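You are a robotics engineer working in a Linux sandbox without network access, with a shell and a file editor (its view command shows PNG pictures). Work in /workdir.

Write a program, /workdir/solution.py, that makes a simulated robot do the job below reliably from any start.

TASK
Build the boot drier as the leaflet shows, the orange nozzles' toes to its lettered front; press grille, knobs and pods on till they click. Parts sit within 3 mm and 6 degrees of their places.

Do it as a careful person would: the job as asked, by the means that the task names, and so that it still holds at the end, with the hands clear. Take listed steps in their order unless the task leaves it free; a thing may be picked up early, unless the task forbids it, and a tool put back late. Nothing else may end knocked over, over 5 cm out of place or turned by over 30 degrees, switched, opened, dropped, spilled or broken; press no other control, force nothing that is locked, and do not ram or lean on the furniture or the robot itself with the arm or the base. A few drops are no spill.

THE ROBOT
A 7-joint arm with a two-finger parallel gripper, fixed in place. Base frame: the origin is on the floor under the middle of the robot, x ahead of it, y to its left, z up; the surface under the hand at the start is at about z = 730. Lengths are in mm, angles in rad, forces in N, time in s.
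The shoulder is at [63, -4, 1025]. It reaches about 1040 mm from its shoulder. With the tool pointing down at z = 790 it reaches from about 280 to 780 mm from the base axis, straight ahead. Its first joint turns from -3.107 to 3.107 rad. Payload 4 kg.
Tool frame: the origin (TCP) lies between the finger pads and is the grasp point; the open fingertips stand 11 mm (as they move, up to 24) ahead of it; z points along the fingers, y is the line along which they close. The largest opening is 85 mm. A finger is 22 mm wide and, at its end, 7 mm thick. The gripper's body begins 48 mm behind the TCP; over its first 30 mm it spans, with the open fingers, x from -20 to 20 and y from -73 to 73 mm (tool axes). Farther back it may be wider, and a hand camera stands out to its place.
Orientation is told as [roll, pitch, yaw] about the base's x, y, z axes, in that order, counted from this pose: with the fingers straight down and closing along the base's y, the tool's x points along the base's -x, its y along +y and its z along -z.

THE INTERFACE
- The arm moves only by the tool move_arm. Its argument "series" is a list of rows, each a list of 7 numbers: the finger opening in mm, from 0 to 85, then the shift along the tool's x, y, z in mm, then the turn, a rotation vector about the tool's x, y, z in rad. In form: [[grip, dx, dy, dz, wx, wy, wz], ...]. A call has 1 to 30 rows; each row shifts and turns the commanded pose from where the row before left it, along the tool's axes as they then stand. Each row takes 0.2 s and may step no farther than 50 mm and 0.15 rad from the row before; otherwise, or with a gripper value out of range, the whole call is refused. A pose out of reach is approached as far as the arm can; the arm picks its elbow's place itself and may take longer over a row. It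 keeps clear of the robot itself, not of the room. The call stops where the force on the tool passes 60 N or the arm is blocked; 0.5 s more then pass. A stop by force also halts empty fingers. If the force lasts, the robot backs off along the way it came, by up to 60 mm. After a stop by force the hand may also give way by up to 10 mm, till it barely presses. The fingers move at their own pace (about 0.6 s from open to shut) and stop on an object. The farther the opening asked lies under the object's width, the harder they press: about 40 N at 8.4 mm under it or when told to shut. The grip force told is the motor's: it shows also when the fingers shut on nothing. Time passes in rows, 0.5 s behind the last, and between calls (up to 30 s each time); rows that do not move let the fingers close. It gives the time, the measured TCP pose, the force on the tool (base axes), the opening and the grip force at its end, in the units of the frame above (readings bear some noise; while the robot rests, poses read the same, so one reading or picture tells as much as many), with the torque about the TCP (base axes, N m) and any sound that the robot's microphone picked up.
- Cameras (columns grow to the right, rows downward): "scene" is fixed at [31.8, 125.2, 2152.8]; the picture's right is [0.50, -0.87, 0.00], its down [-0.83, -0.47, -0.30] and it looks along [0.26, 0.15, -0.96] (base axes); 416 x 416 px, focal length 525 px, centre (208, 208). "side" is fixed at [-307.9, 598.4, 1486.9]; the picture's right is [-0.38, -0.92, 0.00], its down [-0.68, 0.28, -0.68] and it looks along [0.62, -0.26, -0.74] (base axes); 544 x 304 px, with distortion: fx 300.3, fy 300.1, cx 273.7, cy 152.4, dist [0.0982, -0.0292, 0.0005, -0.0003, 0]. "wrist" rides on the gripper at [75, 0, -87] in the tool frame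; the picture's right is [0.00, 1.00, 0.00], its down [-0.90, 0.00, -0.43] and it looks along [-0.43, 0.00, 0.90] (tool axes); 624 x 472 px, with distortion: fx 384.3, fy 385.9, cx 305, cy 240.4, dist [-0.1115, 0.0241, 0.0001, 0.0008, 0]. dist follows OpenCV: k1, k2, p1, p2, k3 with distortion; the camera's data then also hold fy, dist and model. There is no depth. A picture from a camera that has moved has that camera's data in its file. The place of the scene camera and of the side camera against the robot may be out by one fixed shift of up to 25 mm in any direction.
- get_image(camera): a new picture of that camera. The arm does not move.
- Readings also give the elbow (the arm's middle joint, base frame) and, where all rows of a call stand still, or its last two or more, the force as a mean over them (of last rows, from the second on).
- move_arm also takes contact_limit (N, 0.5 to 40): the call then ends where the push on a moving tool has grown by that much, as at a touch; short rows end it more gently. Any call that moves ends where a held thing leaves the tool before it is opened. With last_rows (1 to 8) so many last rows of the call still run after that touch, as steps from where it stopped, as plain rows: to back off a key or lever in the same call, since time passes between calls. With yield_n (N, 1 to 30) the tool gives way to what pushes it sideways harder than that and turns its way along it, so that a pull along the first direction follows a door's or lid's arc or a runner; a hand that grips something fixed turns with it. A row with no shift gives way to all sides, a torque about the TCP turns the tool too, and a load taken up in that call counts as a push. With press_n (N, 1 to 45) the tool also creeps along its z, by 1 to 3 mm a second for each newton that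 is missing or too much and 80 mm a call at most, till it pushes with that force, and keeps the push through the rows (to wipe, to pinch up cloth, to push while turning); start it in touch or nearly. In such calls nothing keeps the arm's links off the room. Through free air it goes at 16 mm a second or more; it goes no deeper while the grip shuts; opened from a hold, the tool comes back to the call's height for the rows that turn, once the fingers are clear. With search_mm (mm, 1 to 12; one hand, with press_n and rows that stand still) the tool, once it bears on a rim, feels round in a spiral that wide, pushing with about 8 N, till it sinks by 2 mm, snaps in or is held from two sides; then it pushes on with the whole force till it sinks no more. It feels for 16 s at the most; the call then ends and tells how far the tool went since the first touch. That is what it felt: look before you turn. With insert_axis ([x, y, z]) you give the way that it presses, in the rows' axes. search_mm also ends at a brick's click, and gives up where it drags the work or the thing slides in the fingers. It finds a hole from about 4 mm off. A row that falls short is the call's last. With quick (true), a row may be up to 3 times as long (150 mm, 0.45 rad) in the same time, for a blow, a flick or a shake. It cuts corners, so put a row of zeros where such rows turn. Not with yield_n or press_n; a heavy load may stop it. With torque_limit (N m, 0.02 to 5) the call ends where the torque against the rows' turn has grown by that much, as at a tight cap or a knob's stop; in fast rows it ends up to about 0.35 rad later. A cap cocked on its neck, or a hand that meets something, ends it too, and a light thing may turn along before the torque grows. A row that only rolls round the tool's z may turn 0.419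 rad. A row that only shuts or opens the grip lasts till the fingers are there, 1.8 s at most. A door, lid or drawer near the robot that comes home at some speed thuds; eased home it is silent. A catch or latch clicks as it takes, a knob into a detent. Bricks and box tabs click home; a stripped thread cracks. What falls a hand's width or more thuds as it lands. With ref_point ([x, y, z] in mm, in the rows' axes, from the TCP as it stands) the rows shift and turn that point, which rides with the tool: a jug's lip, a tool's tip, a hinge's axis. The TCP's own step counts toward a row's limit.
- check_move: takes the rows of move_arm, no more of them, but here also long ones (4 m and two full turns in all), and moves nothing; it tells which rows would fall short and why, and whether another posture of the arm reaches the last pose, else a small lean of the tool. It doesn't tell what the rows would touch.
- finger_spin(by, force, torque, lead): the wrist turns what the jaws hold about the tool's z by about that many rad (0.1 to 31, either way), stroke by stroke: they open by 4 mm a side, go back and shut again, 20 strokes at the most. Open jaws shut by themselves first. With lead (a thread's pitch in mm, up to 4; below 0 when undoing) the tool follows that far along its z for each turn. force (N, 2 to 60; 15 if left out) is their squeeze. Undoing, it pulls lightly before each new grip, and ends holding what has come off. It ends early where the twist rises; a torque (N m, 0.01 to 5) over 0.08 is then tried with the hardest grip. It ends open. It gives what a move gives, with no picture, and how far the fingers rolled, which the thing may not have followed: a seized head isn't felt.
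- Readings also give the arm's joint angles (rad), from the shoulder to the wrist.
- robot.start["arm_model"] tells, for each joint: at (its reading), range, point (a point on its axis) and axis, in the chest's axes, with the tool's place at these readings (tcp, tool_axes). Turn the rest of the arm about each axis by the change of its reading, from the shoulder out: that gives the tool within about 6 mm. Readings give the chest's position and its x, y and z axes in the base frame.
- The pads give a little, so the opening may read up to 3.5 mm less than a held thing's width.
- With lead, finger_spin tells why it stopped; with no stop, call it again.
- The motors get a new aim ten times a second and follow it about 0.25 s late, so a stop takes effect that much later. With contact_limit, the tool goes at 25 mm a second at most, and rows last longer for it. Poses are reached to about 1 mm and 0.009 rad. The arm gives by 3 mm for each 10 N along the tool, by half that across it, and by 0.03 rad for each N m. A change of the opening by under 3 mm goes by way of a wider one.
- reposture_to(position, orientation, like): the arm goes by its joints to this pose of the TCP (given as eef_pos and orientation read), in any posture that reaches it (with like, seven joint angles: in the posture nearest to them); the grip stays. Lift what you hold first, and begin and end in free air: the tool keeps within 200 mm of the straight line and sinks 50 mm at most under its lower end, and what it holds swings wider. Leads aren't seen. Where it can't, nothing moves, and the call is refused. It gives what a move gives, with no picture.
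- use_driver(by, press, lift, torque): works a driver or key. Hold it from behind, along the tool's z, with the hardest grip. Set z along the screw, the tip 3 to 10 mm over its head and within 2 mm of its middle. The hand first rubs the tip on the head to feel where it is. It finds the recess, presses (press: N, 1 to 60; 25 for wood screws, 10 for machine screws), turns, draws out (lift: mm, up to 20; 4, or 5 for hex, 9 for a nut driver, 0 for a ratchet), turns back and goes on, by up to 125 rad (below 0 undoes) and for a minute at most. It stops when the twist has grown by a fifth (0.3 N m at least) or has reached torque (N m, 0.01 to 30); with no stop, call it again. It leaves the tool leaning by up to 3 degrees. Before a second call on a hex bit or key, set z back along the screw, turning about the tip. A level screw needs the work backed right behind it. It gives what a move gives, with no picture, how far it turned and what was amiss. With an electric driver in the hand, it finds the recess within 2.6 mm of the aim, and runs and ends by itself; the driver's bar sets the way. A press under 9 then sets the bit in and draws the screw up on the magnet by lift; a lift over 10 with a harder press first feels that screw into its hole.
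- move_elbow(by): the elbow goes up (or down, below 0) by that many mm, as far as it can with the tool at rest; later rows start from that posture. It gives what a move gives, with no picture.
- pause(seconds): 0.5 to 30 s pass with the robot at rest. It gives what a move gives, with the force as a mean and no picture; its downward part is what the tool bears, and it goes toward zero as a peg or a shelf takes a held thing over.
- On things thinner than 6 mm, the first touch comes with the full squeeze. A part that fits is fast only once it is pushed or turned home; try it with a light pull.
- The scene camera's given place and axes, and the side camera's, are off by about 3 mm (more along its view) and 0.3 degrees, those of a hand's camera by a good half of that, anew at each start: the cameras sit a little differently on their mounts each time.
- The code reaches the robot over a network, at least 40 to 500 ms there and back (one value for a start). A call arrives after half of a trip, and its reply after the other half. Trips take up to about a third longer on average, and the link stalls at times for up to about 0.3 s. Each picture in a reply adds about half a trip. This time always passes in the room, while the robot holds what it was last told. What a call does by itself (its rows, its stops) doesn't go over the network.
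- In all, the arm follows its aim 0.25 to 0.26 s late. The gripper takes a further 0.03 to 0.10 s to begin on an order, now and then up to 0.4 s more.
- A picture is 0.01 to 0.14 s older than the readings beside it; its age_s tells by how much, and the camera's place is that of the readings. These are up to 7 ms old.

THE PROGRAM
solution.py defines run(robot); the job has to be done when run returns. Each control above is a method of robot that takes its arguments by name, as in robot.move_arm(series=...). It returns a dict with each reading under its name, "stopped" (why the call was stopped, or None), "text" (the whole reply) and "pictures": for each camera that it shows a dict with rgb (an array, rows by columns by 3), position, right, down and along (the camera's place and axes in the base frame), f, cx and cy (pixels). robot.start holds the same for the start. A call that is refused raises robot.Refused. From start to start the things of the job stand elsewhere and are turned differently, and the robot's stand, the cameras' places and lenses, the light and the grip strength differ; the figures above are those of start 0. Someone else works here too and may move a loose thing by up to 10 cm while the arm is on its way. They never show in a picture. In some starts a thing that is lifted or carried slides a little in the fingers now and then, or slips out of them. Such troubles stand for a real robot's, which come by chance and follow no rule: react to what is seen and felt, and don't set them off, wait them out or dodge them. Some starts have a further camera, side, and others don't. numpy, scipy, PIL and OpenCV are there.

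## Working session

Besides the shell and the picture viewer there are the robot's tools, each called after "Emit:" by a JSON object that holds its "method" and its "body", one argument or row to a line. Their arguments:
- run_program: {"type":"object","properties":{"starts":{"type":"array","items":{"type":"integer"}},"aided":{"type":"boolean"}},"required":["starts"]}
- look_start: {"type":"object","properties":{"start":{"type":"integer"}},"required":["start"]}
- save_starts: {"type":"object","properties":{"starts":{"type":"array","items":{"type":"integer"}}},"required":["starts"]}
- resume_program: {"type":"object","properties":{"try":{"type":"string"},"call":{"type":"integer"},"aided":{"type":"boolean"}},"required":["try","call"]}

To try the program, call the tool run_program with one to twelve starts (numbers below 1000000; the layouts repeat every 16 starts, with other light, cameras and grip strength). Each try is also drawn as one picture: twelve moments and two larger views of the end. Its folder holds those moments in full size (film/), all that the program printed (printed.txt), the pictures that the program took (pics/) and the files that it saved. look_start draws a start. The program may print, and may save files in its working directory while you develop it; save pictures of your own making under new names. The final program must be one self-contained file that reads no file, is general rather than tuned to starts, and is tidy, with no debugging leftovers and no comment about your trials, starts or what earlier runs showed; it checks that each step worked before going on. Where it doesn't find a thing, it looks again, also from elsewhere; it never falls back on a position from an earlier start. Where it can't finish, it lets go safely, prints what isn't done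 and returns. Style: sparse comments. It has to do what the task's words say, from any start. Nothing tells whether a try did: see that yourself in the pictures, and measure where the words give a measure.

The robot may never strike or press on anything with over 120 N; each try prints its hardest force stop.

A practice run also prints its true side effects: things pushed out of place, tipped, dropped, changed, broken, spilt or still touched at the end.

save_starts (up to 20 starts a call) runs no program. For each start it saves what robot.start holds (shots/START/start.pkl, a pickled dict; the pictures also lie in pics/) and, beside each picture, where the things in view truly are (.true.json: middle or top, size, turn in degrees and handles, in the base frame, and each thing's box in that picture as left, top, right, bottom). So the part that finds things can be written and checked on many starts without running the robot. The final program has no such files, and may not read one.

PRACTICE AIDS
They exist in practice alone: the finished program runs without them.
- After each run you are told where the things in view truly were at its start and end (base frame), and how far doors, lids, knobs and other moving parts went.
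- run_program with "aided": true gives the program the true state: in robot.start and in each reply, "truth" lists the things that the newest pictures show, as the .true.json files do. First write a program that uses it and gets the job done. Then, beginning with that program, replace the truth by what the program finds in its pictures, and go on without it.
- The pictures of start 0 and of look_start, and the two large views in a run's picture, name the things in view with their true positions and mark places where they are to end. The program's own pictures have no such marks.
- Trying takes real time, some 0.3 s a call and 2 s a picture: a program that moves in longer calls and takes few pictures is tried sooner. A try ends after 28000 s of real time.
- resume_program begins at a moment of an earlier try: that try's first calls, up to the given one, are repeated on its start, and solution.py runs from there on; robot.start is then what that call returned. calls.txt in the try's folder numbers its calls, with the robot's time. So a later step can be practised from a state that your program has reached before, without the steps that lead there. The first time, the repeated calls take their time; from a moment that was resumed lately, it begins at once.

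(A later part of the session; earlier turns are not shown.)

```bash
cd /workdir; cat src/p3_find.py src/p4_move.py
```

```text
# ---------------------------------------------------------------- finding things

SURE, LIKELY = 0.66, 0.42


def upright(yaw):
    return turn(Z * yaw)


def find_tray(views):
    cells = cells_about(np.array([300.0, 0]), 900, 3)
    felt, count = plan_view(views, 'felt', cells, TABLE_Z + TRAY_HEIGHT)
    mask = ndimage.binary_opening((felt > 0.5) & (count > 1))
    if mask.sum() < 3000:
        return None
    labels = ndimage.label(ndimage.binary_dilation(mask, iterations=8))[0]
    spots = cells[mask & (labels == np.bincount(labels[mask]).argmax())]
    centre, size, degrees = cv2.minAreaRect(spots.astype(np.float32))
    R = upright(np.radians(degrees + 90 * (size[1] > size[0])))
    R = R if R[:2, 1] @ centre > 0 else R @ upright(np.pi)
    a, b = max(size) / 2, min(size) / 2 + 2
    solids = [box(-a, a, -b, b, -30, 0), box(a - 1, a + 15, -b, b, -30, 15), box(-a - 15, -a + 1, -b, b, -30, 15)]
    return Body(Shape([], solids), [*centre, TABLE_Z + TRAY_HEIGHT], R)


def vote(images, spots, cells, z, shape, yaws):
    """The body whose spots gather most, each from its own plan view, with that mean as its score."""
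    best, step = None, cells[1, 0, 0] - cells[0, 0, 0]
    for yaw in yaws:
        offsets = np.round(np.array(spots) @ upright(yaw)[:2, :2].T / step).astype(int)
        votes = sum(np.roll(image, -offset, (0, 1)) for image, offset in zip(images, offsets)) / len(spots)
        if best is None or votes.max() > best.score:
            best = Body(shape, [*cells.reshape(-1, 2)[votes.argmax()], z], upright(yaw))
            best.score = votes.max()
    return best


def spot_base(views, tray, filled=()):
    """Looks for the pattern of the base's black studs and of the parts in the filled slots."""
    cells, top = cells_about(tray.p, 420, 3), tray.p[2] + BASE_HEIGHT
    marks = {at: ('stud', 9) for at in FRONT + REAR + SOCKETS}
    marks.update({slot.at: (slot.kind.colour, slot.seat + slot.kind.height / 2) for slot in filled
                  if slot.kind is not CUP})
    blobs = {}
    for colour, z in set(marks.values()):
        plan = plan_view(views, colour, cells, top + z)[0]
        blobs[colour, z] = np.minimum(cv2.GaussianBlur(plan, (0, 0), 2.7) - cv2.GaussianBlur(plan, (0, 0), 8), 0.25)
    base = vote([blobs[mark] for mark in marks.values()], list(marks), cells, top, BASE, np.arange(0, TAU, 0.035))
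    return base if base.score > 0.1 else None


def find_base(views, tray):
    base = spot_base(views, tray)
    if base is None:
        return None
    shifts, tried = grid(*[np.arange(-6, 6.1, 1.5)] * 2, np.arange(-6, 6.1, 3)), []
    for yaw in (-0.02, 0, 0.02):
        turned = Body(BASE, base.p, upright(yaw) @ base.R)
        score = match(turned, views, (), shifts, 1.5)[0]
        turned.p, turned.score = turned.p + shifts[score.argmax()], score.max()
        tried.append(turned)
    return refine(max(tried, key=lambda body: body.score), views, [5, 5, 5, 1e-5, 1e-5, 0.1], (), (4, 3, 3, 2))


def settle_base(base, views, world, hiding, reaches):
    """Fits the base in the plane by its studs and the parts that it bears, and scores it."""
    riders = [part.seen_from(world.base.p, world.base.R) for part in world.placed.values()]
    base, drift = Body(BASE, base.p, base.R), np.zeros(3)
    for reach in (*reaches, None):
        bodies = [base] + [rider.carried(base.p, base.R) for rider in riders]
        points, offset, slope, weight = joined(
            edge_terms(view, body, [*hiding, *(other for other in bodies if other is not body)], reach or 3)
            for view in views for body in bodies)
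        if reach:
            J = np.c_[slope[:, :2], cross(points - base.p, slope)[:, 2]]
            step = solve(J, offset, weight, reach, [4, 4, 0.03], drift)
            base.p, base.R, drift = base.p + [*step[:2], 0], upright(step[2]) @ base.R, drift + step
    base.score = share_met(offset, slope, weight)
    return base


def find_leaflet(views, tray):
    """Looks for the white lower edge of the leaflet, which leans away behind the tray."""
    cells, table = cells_about(tray.world([0, 280, 0]), 330, 3), tray.p[2] - TRAY_HEIGHT
    white = cv2.GaussianBlur(plan_view(views, 'white', cells, table + 2)[0], (0, 0), 0.7)
    along = np.linspace(-203, 203, 12)
    spots = [(x, 4) for x in along] + [(x, -4) for x in along] + [(x, 4) for x in (-222, -215, 215, 222)]
    shape = Shape([], [box(-214, 214, 0, 300, -90, 2)])
    leaflet = vote([white] * 12 + [-white] * 16, spots, cells, table, shape,
                   rotvec(tray.R)[2] + np.arange(-0.6, 0.6, 0.015))
    leaflet.R = leaflet.R @ turn(X * np.radians(61))
    return leaflet if leaflet.score > 0.15 else None


def find_table(views, tray):
    """The table, closed in by a wall wherever its wood ends beside or behind the tray."""
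    steps, (a, b, _) = np.arange(20, 700, 4.0), tray.shape.solids[0][1]

    def end(start, way, across):
        cells = tray.world(np.add(start, np.multiply.outer(steps, way))[:, None] + np.multiply.outer(*across))
        wood, count = plan_view(views, 'wood', cells[..., :2], tray.p[2] - TRAY_HEIGHT)
        ended = ((wood > 0.5) | (count == 0)).mean(1) < 0.15
        return steps[ended.argmax()] if ended.any() else steps[-1]

    left, right = (a + end(side * a * X, side * X, (np.linspace(-b, b, 30), Y)) for side in (-1, 1))
    rear = b + end(b * Y, Y, (np.linspace(-a, a, 60), X))
    solids = [box(-left, right, -b - 60, rear, -90, 0)]
    for gap, low in ((0, -90), (62, 235)):  # higher up, fittings may stand out from a wall
        solids += [box(-left, right, rear - gap, 3000, low, 2000), box(-3000, gap - left, -900, 900, low, 2000),
                   box(right - gap, 3000, -900, 900, low, 2000)]
    return Body(Shape([], solids), tray.p - Z * TRAY_HEIGHT, tray.R)


class World:
    def __init__(self, views, tray, base):
        self.tray, self.base = Body(tray.shape, [*tray.p[:2], base.p[2] - BASE_HEIGHT], tray.R), base
        self.table, self.leaflet = find_table(views, self.tray), find_leaflet(views, self.tray)
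        self.loose, self.placed, self.ghosts = [], {}, []

    def move_base(self, base):
        for slot, part in self.placed.items():
            self.placed[slot] = part.seen_from(self.base.p, self.base.R).carried(base.p, base.R)
        self.base = base

    def furniture(self):
        return [body for body in (self.table, self.tray, self.base, self.leaflet) if body]

    def parts(self):
        return self.loose + list(self.placed.values())

    def bodies(self, without=None):
        return [body for body in self.furniture() + self.parts() if body is not without]

    def screens(self, body):
        """The bodies that may hide this one."""
        near = [b for b in self.parts() if b is not body and norm(b.p - body.p) < 190]
        return near + [b for b in (self.base, self.tray, self.leaflet) if b and b.distance(body.p) < 120]

    def floor(self, xy):
        """Height of the surface that a thing at these places rests on."""
        points = np.concatenate([xy[..., :2], np.zeros(xy.shape[:-1] + (1,))], -1)
        z = np.full(xy.shape[:-1], self.table.p[2])
        for body in (self.tray, self.base):
            points[..., 2] = body.p[2]
            inside = (np.abs(body.local(points)[..., :2]) < body.shape.solids[0][1][:2]).all(-1)
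            z = np.where(inside, body.p[2], z)
        return z

    def on_table(self, xy):
        points = np.concatenate([xy, np.full(xy.shape[:-1] + (1,), self.table.p[2])], -1)
        middle, half, _ = self.table.shape.solids[0]
        inside = (np.abs(self.table.local(points) - middle)[..., :2] < half[:2]).all(-1)
        if self.leaflet:
            x, _, z = np.moveaxis(self.leaflet.local(points + 20 * Z), -1, 0)
            inside &= (np.abs(x) > 214) | (z > 2)
        return inside

    def stands(self, part):
        return part.lean < 0.01 and abs(part.p[2] - self.floor(part.p)) < 3

    def on_base(self, part):
        return self.floor(part.middle) == self.base.p[2] < part.middle[2]

    def doubts(self, part):
        """Whether a part was seen poorly, has fallen, or stands so near an edge that it may lean."""
        around = self.floor(part.world(ring(part.shape.radius + 3, 0)))
        return part.score < SURE or not self.stands(part) or np.ptp(around) > 0


def resting_turns(kind, fallen):
    yaws = [upright(yaw) for yaw in np.arange(20) * TAU / 20]
    if not fallen:
        return [np.eye(3)] if kind.round else yaws
    if not kind.round:
        return [R @ turn(X * side * 1.57) for R in yaws for side in (-1, 1)]
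    leaning = [R @ turn(X * 0.5) for R in yaws[::2]] if kind.height < 40 else []
    return leaning + [R @ turn(X * kind.lying) for R in yaws] + [turn(X * np.pi)] * (kind.rings is None)


def flipped(part):
    return Body(part.shape, part.world(Z * part.shape.height), part.R @ turn(X * np.pi))


def ring_evidence(part, views, screens):
    """Above zero where the views show the part's ring pattern at the end that should bear it."""
    z, dark, light = part.shape.rings
    face, total = part.world(Z * z), 0.0
    for view in views:
        ray = view.pose()[0] - face
        facing = ray @ part.R[:, 2] / norm(ray) * (1 if z else -1)
        uv = [view.project(part.world(np.vstack([ring(r, z) for r in radii]))) for radii in (dark, light)]
        free = distance(screens, face + np.outer(np.geomspace(4, 170, 22), ray / norm(ray))).min() > 0
        if facing > 0.45 and norm(ray) < 290 and free and view.shows(uv[1]).all():
            low, high = (view.sample(view.tones(), spots)[:, 2].mean() for spots in uv)
            total += (np.clip((high - low) / 0.08, 0, 1) - 0.5) * facing ** 2 * (200 / norm(ray)) ** 2
    return total


def looks_flipped(part, views, screens):
    if part.shape.rings:
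        return ring_evidence(flipped(part), views, screens) > ring_evidence(part, views, screens)
    return part.shape is CUP and tightness(flipped(part), views, screens) > tightness(part, views, screens) + 0.05


def nearest_views(views, point):
    return sorted([v for v in views if v.shows(v.project(point))], key=lambda v: norm((v.given - point)[:2]))[:5]


def fit_part(part, views, world):
    """Refines a part's pose, prefers it standing on its floor where that fits as well, and scores it."""
    screens = world.screens(part)
    views = [view for view in nearest_views(views, part.middle) if outline(view, part, screens)[3] > 0.3]
    if not views:
        return Body(part.shape, part.p, part.R)
    shifts, spin = grid(*[np.arange(-6, 6.1, 1.5)] * 2, [0]), 1e-4 if part.shape.round else 0.2
    best = Body(part.shape, part.p + shifts[(match(part, views, screens, shifts)[0] - 0.004 * norm(shifts)).argmax()],
                part.R)
    best = refine(best, views, [8, 8, 5, 0.15, 0.15, spin], screens, (5, 4, 3, 2, 2), best.R, best.middle)
    if looks_flipped(best, views, screens):
        best = flipped(best)
    tight = tightness(best, views, screens)
    if best.lean < 0.5:
        heading = np.arctan2(best.R[1, 0], best.R[0, 0])
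        level = Body(part.shape, [*best.middle[:2], world.floor(best.middle)], upright(heading))
        level = refine(level, views, [8, 8, 0.2, 1e-4, 1e-4, spin], screens, (4, 3, 2))
        level_tight = tightness(level, views, screens)
        if level_tight > tight - 0.09 or (best.lean < 0.1 and abs(best.p[2] - level.p[2]) < 2):
            best, tight = level, max(tight, level_tight)
    if best.shape is FILTER and best.lean > np.pi / 2:
        best = flipped(best)
    score, seen = match(best, views, screens)
    sunk = max(0, -distance(world.furniture(), best.world(best.shape.corners)).min() - 5)
    best.score = score[0] * min(1, 0.45 + 0.75 * tight) * min(1, 0.55 + 0.25 * seen) - 0.03 * sunk
    return best


def guess_poses(kind, spot, views, world, fallen, span):
    """Rough poses of a kind of part within span of a place, standing or fallen, each with a score."""
    span = np.clip(12 + kind.height / 3 * (fallen or not kind.round), span, 36)
    offsets = cells_about(np.zeros(2), span, span / 6).reshape(-1, 2)
    floors = world.floor(spot + offsets)
    shifts, centre = np.c_[offsets, floors - np.median(floors)], np.r_[spot, np.median(floors)]
    views, screens, guesses = nearest_views(views, centre + 15 * Z), world.screens(Body(kind, centre)), []
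    for R in resting_turns(kind, fallen):
        corners = kind.corners @ R.T
        part = Body(kind, centre - [*(corners.min(0) + corners.max(0))[:2] / 2, corners[:, 2].min()], R)
        score = match(part, views, screens, shifts, margin=2.5)[0]
        part.p, part.score = part.p + shifts[score.argmax()], score.max()
        guesses.append(part)
    return guesses


def fit_best(guesses, count, views, world):
    guesses = sorted(guesses, key=lambda part: -part.score)[:count]
    return [fit_part(part, views, world) for part in guesses if part.score > max(0.2, 0.75 * guesses[0].score)]


def colour_spots(kind, views, world, centre, half):
    """Where the views agree on a kind's colour: its blobs, the best first, and a grid over all the rest."""
    cells = cells_about(centre, half, 4)
    colour, count = plan_view(views, kind.colour, cells, world.floor(cells) + min(kind.height / 2, 18))
    colour = colour * world.on_table(cells) * (count >= min(2, len(views)))
    blob = cv2.GaussianBlur(colour, (0, 0), kind.radius / 6) - cv2.GaussianBlur(colour, (0, 0), kind.radius / 2)
    peaks = (blob == ndimage.maximum_filter(blob, 9)) & (blob > 0.09)
    wide = ndimage.maximum_filter(cv2.GaussianBlur(colour, (0, 0), 3), 7)[::11, ::11] > 0.6
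    return cells[peaks][np.argsort(-blob[peaks])], cells[::11, ::11][wide]


def overlap(a, b):
    return min(u.distance(v.world([solid[0] for solid in v.shape.solids])).min() for u, v in ((a, b), (b, a))) < 1


def find_parts(wanted, seeds, views, world, centre, half, close=False):
    """Adds to the world's loose parts what the views show of the wanted {kind: number}; seeds are tried first."""
    def belief(part):
        refuted = not close and any(ghost.shape is part.shape and overlap(ghost, part) for ghost in world.ghosts)
        return part.score + (0.02 if close else 0.08) * world.stands(part) - 0.25 * refuted

    def likeliest(least):
        found = []
        for part in sorted(tried, key=belief, reverse=True):
            room = sum(other.shape is part.shape for other in found) < wanted[part.shape]
            if room and belief(part) > least and not any(overlap(part, other) for other in world.parts() + found):
                found.append(part)
        return found

    tried = [fit_part(seed, views, world) for seed in seeds if seed.shape in wanted]
    spots = {kind: colour_spots(kind, views, world, centre, half) for kind in wanted}
    for everywhere, fallen in itertools.product((False, True), repeat=2):
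        sure = likeliest(SURE - 0.06 if everywhere else np.inf if close else SURE + 0.08)
        for kind in [kind for kind in wanted if sum(part.shape is kind for part in sure) < wanted[kind]]:
            free = [s for s in spots[kind][everywhere] if distance(world.parts() + sure, np.r_[s, world.floor(s) + 10]) > 4]
            if everywhere:  # a part makes no blob on a floor of its own colour
                guesses = [part for spot in free[:90] for part in guess_poses(kind, spot, views, world, fallen, 22)]
                tried += fit_best(guesses, 8, views, world)
            else:
                for spot in free[:wanted[kind] + (3 if close else 9)]:
                    tried += fit_best(guess_poses(kind, spot, views, world, fallen, 12), 3, views, world)
    found = likeliest(LIKELY)
    world.loose += found
    return found


def rate(part, views, screens):
    part.score = match(part, views, screens)[0][0] * min(1, 0.45 + 0.75 * tightness(part, views, screens))
    return part


def find_on_post(slot, views, world):
    """The part of a slot, wherever it sits between the mouth and the seat."""
    seat, tried = slot.body(world), []
    screens = [body for body in world.screens(seat) if body is not world.placed.get(slot)]
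    lifts = np.outer(np.arange(0, slot.mouth - slot.seat + 3, 2), Z)
    for yaw in [0] if slot.kind.round else np.arange(-0.6, 0.61, 0.15):
        part = Body(slot.kind, seat.p, upright(yaw) @ seat.R)
        score = match(part, views, screens, lifts)[0]
        part.p, part.score = part.p + lifts[score.argmax()], score.max()
        tried.append(part)
    part = max(tried, key=lambda body: body.score)
    spread = [3, 3, 3, 0.06, 0.06, 1e-4 if slot.kind.round else 0.1]
    return rate(refine(part, views, spread, screens, (5, 4, 3, 2, 2), pivot=part.middle), views, screens)


def misfit(part, seat):
    """How far a part is off its seat, as a share of the 3 mm and 6 degrees allowed."""
    turned = part.lean if part.shape.round else norm(rotvec(part.R @ seat.R.T))
    return max(norm(part.middle - seat.middle) / 3, turned / np.radians(6))


def sight_part(part, view, screens):
    """Corrects a resting part's place from one close view."""
    shifts = grid(*[np.arange(-9, 9.1, 1.5)] * 2, [0])
    score = match(part, [view], screens, shifts)[0] - 0.004 * norm(shifts)
    seen = Body(part.shape, part.p + shifts[score.argmax()], part.R)
    spin = 1e-4 if part.shape.round and part.lean < 0.1 else 0.1
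    seen = refine(seen, [view], [3, 3, 0.02, 1e-4, 1e-4, spin], screens, (4, 3, 2, 2), pivot=seen.middle)
    return rate(seen, [view], screens)


def sight_placed(part, seat, view, screens):
    """Measures a part that was left on its seat."""
    seen = Body(part.shape, [*part.p[:2], seat.p[2]], upright(rotvec(part.R)[2]))
    seen = refine(seen, [view], [1, 1, 0.02, 1e-4, 1e-4, 1e-4 if part.shape.round else 0.1], screens, (5, 3, 2, 2))
    seen.score = tightness(seen, [view], screens)
    return seen


def measure_hold(grasp, view, world):
    """The pose in the tool's frame of a resting part on which the fingers have just closed."""
    p, R = view.hand
    hold = grasp.part.seen_from(p, R)
    hold.p[1] = grasp.hold.p[1]
    level = cross(R[:, 1], Z) / norm(cross(R[:, 1], Z))
    axes = np.array([level, R[:, 1], cross(level, R[:, 1])]).T
    spin = 1e-4 if hold.shape.round else 0.03
    spread = [2, 0.5, 0.03, 1e-4, 1e-4, spin] if world.stands(grasp.part) else [2, 0.5, 0.3, 0.003, 0.02, 0.01]
    part = refine(hold.carried(p, R), [view], spread, (), (6, 4, 3, 2), axes, p)
    hold = part.seen_from(p, R)
    hold.score = tightness(part, [view])
    return hold


def track_hold(hold, before, view):
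    """Follows a gripped part from one picture to the next; it can only have slid or swung between the pads."""
    (p, R), start = view.hand, hold.carried(*before.hand)
    marked = imprinted(start, before).seen_from(*before.hand).carried(p, R)
    points, normals, _ = marked.shape.imprint
    pivot, slides = p + R[:, 2] * 12, grid(np.arange(-6, 6.1, 0.5), [0], np.arange(-8, 10.1, 2))
    tried = []
    for swing in np.arange(-0.24, 0.25, 0.03):
        swung = marked.seen_from(pivot, R).carried(pivot, R @ turn(Y * swing))
        uv = view.project(swung.world(points) + (slides @ R.T)[:, None])
        step = norm(view.sample(view.smooth, uv + normals) - view.sample(view.smooth, uv - normals))
        score = (step / (step + 15)).mean(1) - 0.002 * norm(slides) - 0.1 * abs(swing)
        swung.p, swung.score = swung.p + R @ slides[score.argmax()], score.max()
        tried.append(swung)
    roll = 0.006 if hold.shape.round else 0.06
    fits = [marked] + [refine(body, [view], [3, 0.3, 3, roll, 0.05, roll], (), (3, 2, 1.5, 1.5), R, pivot)
                       for body in [marked] + sorted(tried, key=lambda body: -body.score)[:3]]
    scores = [tightness(body, [view]) for body in fits]
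    best = np.argmax(np.add(scores, [0.07, 0.02, 0, 0, 0]))
    moved = Body(hold.shape, fits[best].p, fits[best].R).seen_from(p, R)
    moved.score = scores[best]
    return moved

# ---------------------------------------------------------------- moving

UPPER_ARM, FOREARM, WRIST = 420.8, 314.3, 310.0


class Trouble(Exception):
    pass


class Arm:
    def __init__(self, robot):
        self.robot, self.grip, self.width, self.heard = robot, 85.0, None, ''
        self.bias, self.sightings = np.zeros(3), 0
        joints = np.array(robot.start['arm_model']['point'])
        self.shoulder = np.array([*joints[0, :2], joints[1, 2]]) + robot.start['chest position']
        self.read(robot.start)

    def read(self, reply):
        self.p = self.bias + reply['eef_pos']
        self.R = Rotation.from_euler('xyz', reply['orientation']).as_matrix() @ DOWN
        self.opening, self.roll = reply['opening'], reply['joint angles'][6] + np.pi
        self.stopped = reply['stopped']
        self.heard += str(reply.get('heard', ''))

    def agree(self, p):
        """Learns the offset between the readings and the tool's place as the camera's data give it."""
        self.sightings += 1
        change = (p - self.p) / min(self.sightings, 6)
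        self.bias, self.p = self.bias + change, self.p + change

    def rest(self):
        self.read(self.robot.pause(seconds=0.5))
        self.check_hold()

    def azimuth(self, p):
        return np.arctan2(p[1] - self.shoulder[1], p[0] - self.shoulder[0])

    def posture(self, p, R):
        """With the elbow up: the wrist's distance, its bend, the forearm's twist and the hand's roll (0 to 2 pi)."""
        wrist = p - WRIST * R[:, 2] - self.shoulder
        reach, out = norm(wrist), wrist * [1, 1, 0] / norm(wrist[:2])
        slope = angle(Z, wrist) + np.arccos(np.clip((reach ** 2 + FOREARM ** 2 - UPPER_ARM ** 2)
                                                    / (2 * reach * FOREARM), -1, 1))
        forearm = out * np.sin(slope) + Z * np.cos(slope)
        hinge = cross(forearm, R[:, 2])
        roll = np.arctan2(cross(R[:, 1], hinge) @ R[:, 2], hinge @ R[:, 1]) % TAU
        return reach, angle(forearm, R[:, 2]), angle(cross(Z, out), hinge), roll

    def strain(self, p, R):
        """How awkward a pose is for the arm; infinite where it is out of reach."""
        reach, bend, twist, roll = self.posture(p, R)
        if not (250 < reach < 730 and 0.3 < bend < 1.95 and twist < 1.7 and abs(roll - np.pi) < 2.65):
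            return np.inf
        return max(0, reach - 700, 280 - reach) / 30 + max(0, abs(roll - np.pi) - 2.1) * 2 + 0.3 * twist

    def polar(self, p, R, roll):
        """A pose as azimuth, radius, height, yaw and tilt about the arm's first axis, the yaw nearest to roll."""
        azimuth = self.azimuth(p)
        R = upright(-azimuth) @ R @ DOWN
        axis = cross(Z, R[:, 2])
        tilt = axis / (norm(axis) + 1e-12) * angle(Z, R[:, 2])
        yaw = roll + wrap(rotvec(turn(-tilt) @ R)[2] - roll)
        return np.array([azimuth, norm((p - self.shoulder)[:2]), p[2], yaw, tilt[0], tilt[1]])

    def pose(self, polar):
        """The inverse of polar, drawn in or out to where the wrist reaches."""
        azimuth, radius, z, yaw, *tilt = polar
        R = upright(azimuth) @ turn([*tilt, 0]) @ upright(yaw) @ DOWN
        p = np.array([*(self.shoulder + upright(azimuth) @ X * radius)[:2], z])
        wrist = p - WRIST * R[:, 2] - self.shoulder
        near, far = (np.sqrt(max(limit ** 2 - wrist[2] ** 2, 1)) for limit in (250, 730))
        p[:2] += wrist[:2] * (np.clip(norm(wrist[:2]), near, far) / norm(wrist[:2]) - 1)
        return p, R

    def arc(self, p, R, stops=((0, 0), (1, 0)), veer=0.0):
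        """Poses that swing about the arm's first axis to a goal, by way of stops (share of the way, least height)."""
        a, b = self.polar(self.p, self.R, self.roll), self.polar(p, R, self.posture(p, R)[3])
        marks, poses = [a], []
        for share, level in stops:
            marks.append(a + (b - a) * share + [veer, 0, 0, 0, 0, 0])
            marks[-1][2] = max(level, a[2] if share < 1 else b[2])
        for u, v in zip(marks, marks[1:] + [b]):
            d = v - u
            n = max(norm([d[0] * max(u[1], v[1]), d[1], d[2]]) / 42, (abs(d[0] + d[3]) + norm(d[4:])) / 0.13)
            if n > 0.02:
                poses += [self.pose(w) for w in np.linspace(u, v, int(n) + 2)[1:]] + [self.pose(v)]
        return poses + [(p, R)]

    def rows(self, poses, step=48.0):
        rows, (p0, R0) = [], (self.p, self.R)
        for p, R in poses:
            shift, spin = p - p0, rotvec(R0.T @ R)
            n = int(max(norm(shift) / step, norm(spin) / 0.145)) + 1
            for i in range(n):
                rows.append([float(v) for v in (self.grip, *(shift / n @ R0 @ turn(spin * i / n)), *(spin / n))])
            p0, R0 = p, R
        return rows

    def call(self, rows, **options):
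        try:
            self.read(self.robot.move_arm(series=rows, **options))
        except self.robot.Refused as refusal:
            raise Trouble(refusal)
        if self.width and 'left the tool' in str(self.stopped):
            self.rest()
        self.check_hold()

    def check_hold(self):
        if self.width and self.opening < self.width - 7:
            self.width = None
            raise Trouble('it slipped out of the fingers')

    def follow(self, poses, step=48.0):
        rows = self.rows(poses, step)
        for i in range(0, len(rows), 30):
            self.call(rows[i:i + 30])
            if self.stopped:
                raise Trouble(self.stopped)
        p, R = poses[-1]
        if norm(p - self.p) > 15 or norm(rotvec(self.R.T @ R)) > 0.06:
            raise Trouble('the arm fell short')

    def shift(self, p, step=20.0):
        self.follow([(p, self.R)] * 2, step)

    def feel(self, p, limit, R=None, step=5.0):
        """Goes slowly toward a place and tells whether something was touched on the way."""
        rows = self.rows([(p, self.R if R is None else R)], max(step, norm(p - self.p) / 28))
        self.call(rows, contact_limit=limit)
        return self.stopped is not None

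    def search(self):
        """Feels round on a rim for the way down."""
        self.call([[self.grip] + [0.0] * 6] * 2, press_n=10, search_mm=5, insert_axis=(-self.R[2]).tolist())
        self.feel(self.p - 3 * Z, 4)

    def wipe(self, stroke):
        self.call(self.rows([(self.p, self.R)] * 3 + [(self.p + stroke, self.R)], 4), press_n=6)

    def fingers(self, grip):
        self.grip, self.width = float(grip), None
        self.call([[self.grip] + [0.0] * 6] * 2)


def clearance(points, p, R, bodies):
    """The least distance from the bodies, up to 60 mm, of points that ride with the tool."""
    points = points @ R.T + p
    low, high = points.min(0) - 160, points.max(0) + 160
    near = [b for b in bodies if not isinstance(b.shape, Kind) or ((b.p > low) & (b.p < high)).all()]
    return min(distance(near, points).min(), 60)


def crowding(points, p, R, bodies):
    """A cost for little room about the hand, infinite where it would touch."""
    if clearance(points, p, R, bodies) < 1.5:
        return np.inf
    return (max(0, 9 - clearance(points, p + 6 * Z, R, bodies)) / 3) ** 2


def cheapest(options, extra, patience=400, enough=400):
    """The option (cost, ...) with the least sum of its cost and extra(*rest), as (sum, result of extra)."""
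    best = (np.inf, None)
    for cost, *rest in sorted(options, key=lambda option: option[0])[:patience]:
        if cost >= best[0] - 0.15 or not enough:
            break
        more, result = extra(*rest)
        enough -= int(more < np.inf)
        if cost + more < best[0]:
            best = (cost + more, result)
    return best
```

```bash
cd /workdir; cat src/p5_plan.py
```

```text
# ---------------------------------------------------------------- planning

class Slot:
    """A place in the assembly: the foot's seat in the base's frame and the height at which it first engages."""

    def __init__(self, label, kind, at, seat, mouth, on=None, shoulder=None):
        self.label, self.kind, self.at, self.seat, self.mouth = label, kind, at, seat, mouth
        self.on, self.shoulder = on, shoulder

    def body(self, world):
        p = world.base.world([*self.at, self.seat])
        if self.on in world.placed:
            p[:2] = world.placed[self.on].p[:2]
        return Body(self.kind, p, upright(rotvec(world.base.R)[2] - np.pi / 2))


def leaflet_steps():
    sides = ('left', 'right')
    names = [f'{row} {side}' for row in ('rear', 'front') for side in sides]
    risers = [Slot(f'{name} riser', RISER, at, 0, 20) for name, at in zip(names, REAR + FRONT)]
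    extensions = [Slot(f'{side} extension', EXTENSION, s.at, 75, 95, s) for side, s in zip(sides, risers)]
    return ([Slot('blue knob', BLUE_KNOB, TIME, 0, 12.5), Slot('red knob', RED_KNOB, HEAT, 0, 12.5),
             Slot('filter', FILTER, (0, 0), 0, 9.5)]
            + [Slot(f'{side} pod', POD, at, 0, 12) for side, at in zip(sides, SOCKETS)]
            + [Slot('grille', GRILLE, (0, 0), 0, 18)] + risers
            + [Slot(f'{name} cup', CUP, s.at, 26, 95, s, shoulder=75) for name, s in zip(names, risers)]
            + extensions + [Slot(f'{side} cone', CONE, s.at, 75, 95, s) for side, s in zip(sides, risers[2:])]
            + [Slot(f'{side} boot', BOOT, s.at, 130, 150, s) for side, s in zip(sides, extensions)])


class Grasp:
    """A way to take a part: its pose in the tool's frame, the opening to come with, and where it is to go."""

    def __init__(self, part, hold, width, opening, back):
        self.part, self.hold, self.width, self.opening, self.back = part, hold, width, opening, back
        self.goal, self.direct = None, False

    def pose(self, back=0.0):
        p, R = self.part.holder(self.hold)
        return p - back * R[:, 2], R


def floor_poses(hold, width, stance):
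    """How a held part can be left on a floor at the origin: standing (stance 0), lying (1) or upside down (2).

    Each pose comes with the hand's lean; a round part left aslant rocks onto its foot.
    """
    kind, poses = hold.shape, []
    slant = 0.45 * np.arctan2(2 * kind.radius, kind.height)
    for lean in ([0, slant, -slant][:3 if kind.round else 1], [kind.lying, -kind.lying], [np.pi] * kind.round)[stance]:
        part = Body(kind, np.zeros(3), turn((Y if kind.round else X) * lean))
        part.p -= [*part.middle[:2], part.world(kind.corners)[:, 2].min()]
        p, R = part.holder(hold)
        if R[2, 2] < -0.45 and (hand_points(width, width) @ R[2]).min() + p[2] > 1.5:
            poses.append((np.arccos(min(-R[2, 2], 1)), part))
    return poses


Grip = collections.namedtuple('Grip', 'cost hold width tips leans')


@functools.lru_cache(maxsize=None)
def grips_for(kind):
    """The ways to hold a kind of part, each with the least lean of the hand that leaves it in each stance."""
    ways, grips = [], []
    for rank, grip in enumerate(kind.grips):
        spins = [0] if kind.round else np.arange(24) * TAU / 24 if rank else (0, np.pi)
        ways += [(2 * (rank > 0), upright(spin) @ turn(Y * tilt), *grip)
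                 for spin in spins for tilt in np.arange(48) * TAU / 48]
    if kind.round and kind.height < 76:
        ways += [(3, turn(Y * np.pi / 2) @ upright(side * np.pi / 2), kind.height / 2, kind.height, 4)
                 for side in (-1, 1)]
    for cost, R, site, width, depth in ways:
        for less in range(0, depth, 3):
            hold = Body(kind, Z * (tip_ahead(width) - depth + less) - site * (R @ DOWN)[2], (R @ DOWN).T)
            if hold.distance(hand_points(width + 4, width)).min() > 0.5:
                leans = [min([lean for lean, _ in floor_poses(hold, width, stance)], default=np.inf)
                         for stance in range(3)]
                tips = grid([-11, 11], [-width / 2 - 10, width / 2 + 10], [tip_ahead(width)]) - hold.p
                grips.append(Grip(cost + 0.3 * less, hold, width, tips, leans))
    return grips


class Planner:
    HOVER, RELEASE = 14, 14
    TILTS = np.vstack([np.zeros(3), CIRCLE[::6] * 0.22, CIRCLE[::6] * 0.44])

    def __init__(self, arm, world):
        self.arm, self.world = arm, world

    @staticmethod
    def grips_on(part):
        """The grips that come to a part from above, as (cost, part turned about its axis, grip)."""
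        grips, turns = grips_for(part.shape), [part.R]
        if part.shape.round:
            level = part.R.T @ cross(Z, part.R[:, 2])
            first = np.arctan2(-level[0], level[1]) if norm(level) > 0.1 else 0.0
            turns = [part.R @ upright(first + spin) for spin in np.arange(24) * TAU / 24]
        ups = np.einsum('gij,tj->tgi', [grip.hold.R for grip in grips], np.array(turns)[:, 2])
        leans, slopes = np.arccos(np.clip(-ups[..., 2], -1, 1)), np.abs(ups[..., 1])
        tips = np.einsum('tgi,gki->tgk', ups, [grip.tips for grip in grips]).min(2)
        above = tips > (part.shape.corners @ part.R[2]).min() + 1
        parts = [Body(part.shape, part.p, R) for R in turns]
        return [(grips[g].cost + 1.5 * leans[t, g] + 3 * slopes[t, g], parts[t], grips[g])
                for t, g in np.argwhere((leans < 1.07) & (slopes < 0.62) & above)]

    def reach_for(self, part, grip, others):
        """The cost of coming to a grip, with the grasp."""
        (p, R), width = part.holder(grip.hold), grip.width
        top = max(self.world.tray.p[2] + 103, part.world(part.shape.corners)[:, 2].max() + 22)
        back = np.clip((top - p[2]) / -R[2, 2] + 25, 55, 135)
        cost = max(self.arm.strain(q, R) for q in (p, p - back * R[:, 2], p + 45 * Z))
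        best = (np.inf, None)
        for spare, extra in ((6, 2), (10, 0.7), (18, 0)) if cost < np.inf else ():
            opening = min(width + spare, 85)
            points = hand_points(opening, width)
            total = cost + extra + crowding(points, p, R, others)
            if total == np.inf:
                break
            on_the_way = (p - k * R[:, 2] for k in (10, 22, 0.6 * back, back))
            if total < best[0] and all(clearance(points, q, R, others) > 2 and clearance(points, q, R, [part]) > 0.5
                                       for q in on_the_way):
                best = (total, Grasp(part, grip.hold, width, opening, back))
        return best

    def leave_cost(self, goal, hold, width, rise, others):
        p, R = goal.holder(hold)
        cost = max(self.arm.strain(q, R) for q in (p, p + rise * Z, p - 70 * R[:, 2]))
        if cost == np.inf or R[2, 2] > -0.45 or clearance(hand_points(width, width), p, R, others) < 0.8:
            return np.inf, None
        points = hand_points(min(width + self.RELEASE, 85), width)
        if any(clearance(points, p - back * R[:, 2], R, others) < 3 for back in (35, 70)):
            return np.inf, None
        return cost + crowding(points, p, R, others), goal

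    def seat(self, slot, hold, width, others):
        """The best turn of a held part in its slot."""
        seat, options = slot.body(self.world), []
        for spin in np.arange(16) * TAU / 16 if slot.kind.round else [0]:
            goal = Body(slot.kind, seat.p, upright(spin) @ seat.R)
            p, R = goal.holder(hold)
            options.append((norm((p + R @ CAMERA - self.world.base.p)[:2]) / 200, goal))
        rise = slot.mouth - slot.seat + self.HOVER + 10
        return cheapest(options, lambda goal: self.leave_cost(goal, hold, width, rise, others))

    def free_spots(self, part, others, shun):
        """Roomy places on the tray for a part, each with a cost."""
        tray = self.world.tray
        a, b, _ = tray.shape.solids[0][1] - 50
        spots = tray.world(grid(np.arange(-a, a, 20), np.arange(-b, b, 20), [0]))
        room = distance([body for body in others if body is not tray and body is not self.world.table], spots + 12 * Z)
        room = np.minimum(room, distance(shun, spots) - 90) - np.hypot(*part.shape.corners[:, :2].T).max()
        cost = np.abs(norm((spots - self.arm.shoulder)[:, :2]) - 470) / 90 + norm(spots - part.p) / 400
        cost, chosen = cost + np.maximum(0, 75 - room) / 14, []
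        for i in np.argsort(cost):
            if room[i] > 12 and len(chosen) < 8 and all(norm(spots[i] - spot) > 55 for _, spot in chosen):
                chosen.append((cost[i], spots[i]))
        return chosen

    def onward(self, part, stance, others):
        """The cost of taking a part up so that it can be left in a better stance."""
        options = [option for option in self.grips_on(part) if min(option[2].leans[:stance]) < 0.95]
        return cheapest(options, lambda turned, grip: self.reach_for(turned, grip, others), 40, 3)[0]

    def rest(self, hold, width, spots, stance, others, known):
        """The best pose on a free spot in which to leave a held part for a better grasp; known caches onward."""
        kind, options = hold.shape, []
        for (lean, part), (cost, spot), spin in itertools.product(floor_poses(hold, width, stance), spots,
                                                                  np.arange(12) * TAU / 12):
            goal, out = part.carried(spot, upright(spin)), upright(self.arm.azimuth(spot)) @ X
            if not stance:
                cost += 2 * goal.lean if kind.round else 2 * max(0, goal.R[:, 0] @ out + 0.3)
            options.append((cost + 2 * lean ** 2, goal))

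        def check(goal):
            if distance(others, goal.world(kind.corners) + 16 * Z).min() < 12:
                return np.inf, None
            key = (*goal.p.round(), *goal.R[:, 2 if kind.round else 0].round(1))
            cost = known.get(key, 0) + self.leave_cost(goal, hold, width, 45, others)[0]
            if stance and cost < np.inf and key not in known:
                known[key] = self.onward(goal, stance, others) / 2
                cost += known[key]
            return cost, goal

        return cheapest(options, check, enough=10)

    def berth(self, hold, width, others):
        """A pose in which to be rid of a held part: in the best stance, else turned as it is."""
        part = hold.carried(self.arm.p, self.arm.R)
        spots = self.free_spots(part, others, [])
        if not spots:
            raise Trouble('there is no room to put it down')
        part.p = part.p + spots[0][1] - [*part.middle[:2], part.world(part.shape.corners)[:, 2].min()]
        return next(filter(None, (self.rest(hold, width, spots, stance, others, {})[1] for stance in range(3))), part)

    def grasp(self, part, slot, failed=(), shun=()):
        """Plans to take a part straight to its slot, if any, or else to where it can be taken up better."""
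        others, known = self.world.bodies(without=part), {}
        grips, spots = self.grips_on(part), self.free_spots(part, others, shun)
        starts, ends = {}, {}

        def whole(i, stance):
            _, turned, grip = grips[i]
            if i not in starts:
                starts[i] = self.reach_for(turned, grip, others)
            cost, grasp = starts[i]
            if grasp is None:
                return np.inf, None
            key = (grip.hold, stance)
            if key not in ends:
                ends[key] = (self.seat(slot, grip.hold, grip.width, others) if stance is None
                             else self.rest(grip.hold, grip.width, spots, stance, others, known))
            grasp = copy.copy(grasp)
            grasp.goal, grasp.direct = ends[key][1], stance is None
            p, R = grasp.pose()
            cost += 3 * sum(norm(p - q) < 30 and abs(R[:, 1] @ Q[:, 1]) > 0.9 for q, Q in failed)
            return cost + ends[key][0] + 0.08 * abs(self.arm.posture(p, R)[3] - self.arm.roll), grasp

        best = (np.inf, None)
        for stance, price in [(None, 0)] * bool(slot) + [(0, 9), (1, 20), (2, 31)]:
            if best[0] > price + 4:
                options = []
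                for i, (cost, _, grip) in enumerate(grips):
                    tilt = angle(grip.hold.R[:, 2], -Z)
                    if stance is None and tilt < 0.55 and (grip.cost < 2 or not part.shape.clicks):
                        options.append((cost + 2.5 * tilt, i, stance))
                    elif stance is not None and grip.leans[stance] < np.inf:
                        options.append((price + cost + grip.leans[stance] ** 2, i, stance))
                best = min(best, cheapest(options, whole, 1500, 150 if stance is None else 20), key=lambda result: result[0])
        return best

    def drag(self, part):
        """Plans to draw a hemmed-in part toward the open with the shut fingers on its top: pose and stroke."""
        others, points, options = self.world.bodies(without=part), hand_points(0, 0), []
        corners = part.world(part.shape.corners)
        top = corners[corners[:, 2] > corners[:, 2].max() - 2]
        top = np.r_[(top.min(0) + top.max(0))[:2] / 2, corners[:, 2].max()]
        halo = corners[::3, None] + lathe((12, 5), (25, 25), (45, 60))[::4]
        before = (distance(others, halo) < 0).mean()
        for stroke in CIRCLE[::3] * 30:
            room = distance(others, corners + 3 * Z + stroke * np.linspace(0, 1, 4)[:, None, None]).min(1)
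            after = (distance(others, halo + stroke) < 0).mean()
            if after < before and room.min() > min(room[0], 1) - 1 and self.world.on_table((top + 3 * stroke)[:2]):
                for tilt, yaw in itertools.product(self.TILTS[:9], np.arange(12) * TAU / 12):
                    R = turn(tilt) @ upright(yaw) @ DOWN
                    cost = 5 * after / before + 3 * norm(tilt) - abs(R[:, 0] @ stroke) / 30
                    cost += abs(part.R[:, 2] @ stroke) / 8  # it rolls more readily than it slides
                    options.append((cost, top - R[:, 2] * tip_ahead(0), R, stroke))

        def check(p, R, stroke):
            stops = [q + rise * Z for q in (p, p + stroke) for rise in (0, 40)]
            cost = max(self.arm.strain(q, R) for q in stops)
            clear = cost < np.inf and all(clearance(points, q, R, others) > 1.5 for q in stops)
            return cost if clear else np.inf, (p, R, stroke)

        return cheapest(options, check, 1500)[1]

    def vantage(self, target, sight, span):
        """A clear pose from which the camera sees a target from span away, along about that sight."""
        arm, options, points = self.arm, [], hand_points(85, 85)
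        bodies, azimuth = self.world.bodies(), arm.azimuth(target)
        for tilt, yaw, extra in itertools.product(self.TILTS, np.arange(1, 12) * TAU / 12, (0, 50)):
            R = upright(azimuth) @ turn(tilt) @ upright(yaw) @ DOWN
            cost = 3 * angle(R @ SIGHT, sight) + 0.4 * norm(tilt) + extra / 70 + 0.1 * abs(yaw - arm.roll)
            options.append((cost, target - R @ (SIGHT * (span + extra) + CAMERA), R))

        def check(p, R):
            cost, line = arm.strain(p, R), np.linspace(target, p + R @ CAMERA, 12)[2:]
            if cost == np.inf or clearance(points, p, R, bodies) < 20 or p[2] < self.world.tray.p[2] + 105:
                return np.inf, None
            return 0.4 * cost + 3 * (distance(bodies, line).min() < 0), (p, R)

        return cheapest(options, check)[1]

    def route(self, p, R, points, laden):
        """The lowest arc to a pose that keeps the points of hand and load clear; a load is raised late."""
        arm, bodies = self.arm, self.world.bodies()
        low = min(p[2], arm.p[2])
        if norm((p - arm.p)[:2]) > 45 or norm(rotvec(arm.R.T @ R)) > 0.5:
            low = max(low, self.world.tray.p[2] + 108 - min((points @ Q[2]).min() for Q in (R, arm.R)))
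        first, last = clearance(points, arm.p, arm.R, bodies), clearance(points, p, R, bodies)

        def lack(poses):
            run = np.cumsum([norm(a[0] - b[0]) + 60 * norm(rotvec(a[1].T @ b[1]))
                             for a, b in zip([(arm.p, arm.R)] + poses, poses)])
            wanted = np.minimum(20, np.minimum(first + 0.2 * run, last + 0.2 * (run[-1] - run)) - 2)
            room = np.array([clearance(points, *pose, bodies) for pose in poses])
            return np.maximum(wanted - room, 0).sum() if (room > np.minimum(wanted, 0)).all() else np.inf

        tried, inward = [], np.sign(arm.azimuth(self.world.tray.p) - arm.azimuth(p))
        for veer, level in itertools.product((0, 0.15 * inward), low + np.arange(0, 300, 25)):
            poses = arm.arc(p, R, [(0, level), (1, level)], veer)
            tried.append((lack(poses) + 60 * abs(veer), poses))
            if tried[-1][0] == 60 * abs(veer):
                break
        cost, poses = min(tried, key=lambda way: way[0])
        if cost == np.inf:
            raise Trouble('there is no clear way')
        late = laden and cost == 0 and level > max(low, arm.p[2]) + 40
        for share in (0.8, 0.6, 0.4, 0.2) if late else ():
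            lower = arm.arc(p, R, [(0, low), (share, low), (share, level), (1, level)])
            if lack(lower) == 0:
                return lower
        return poses
```

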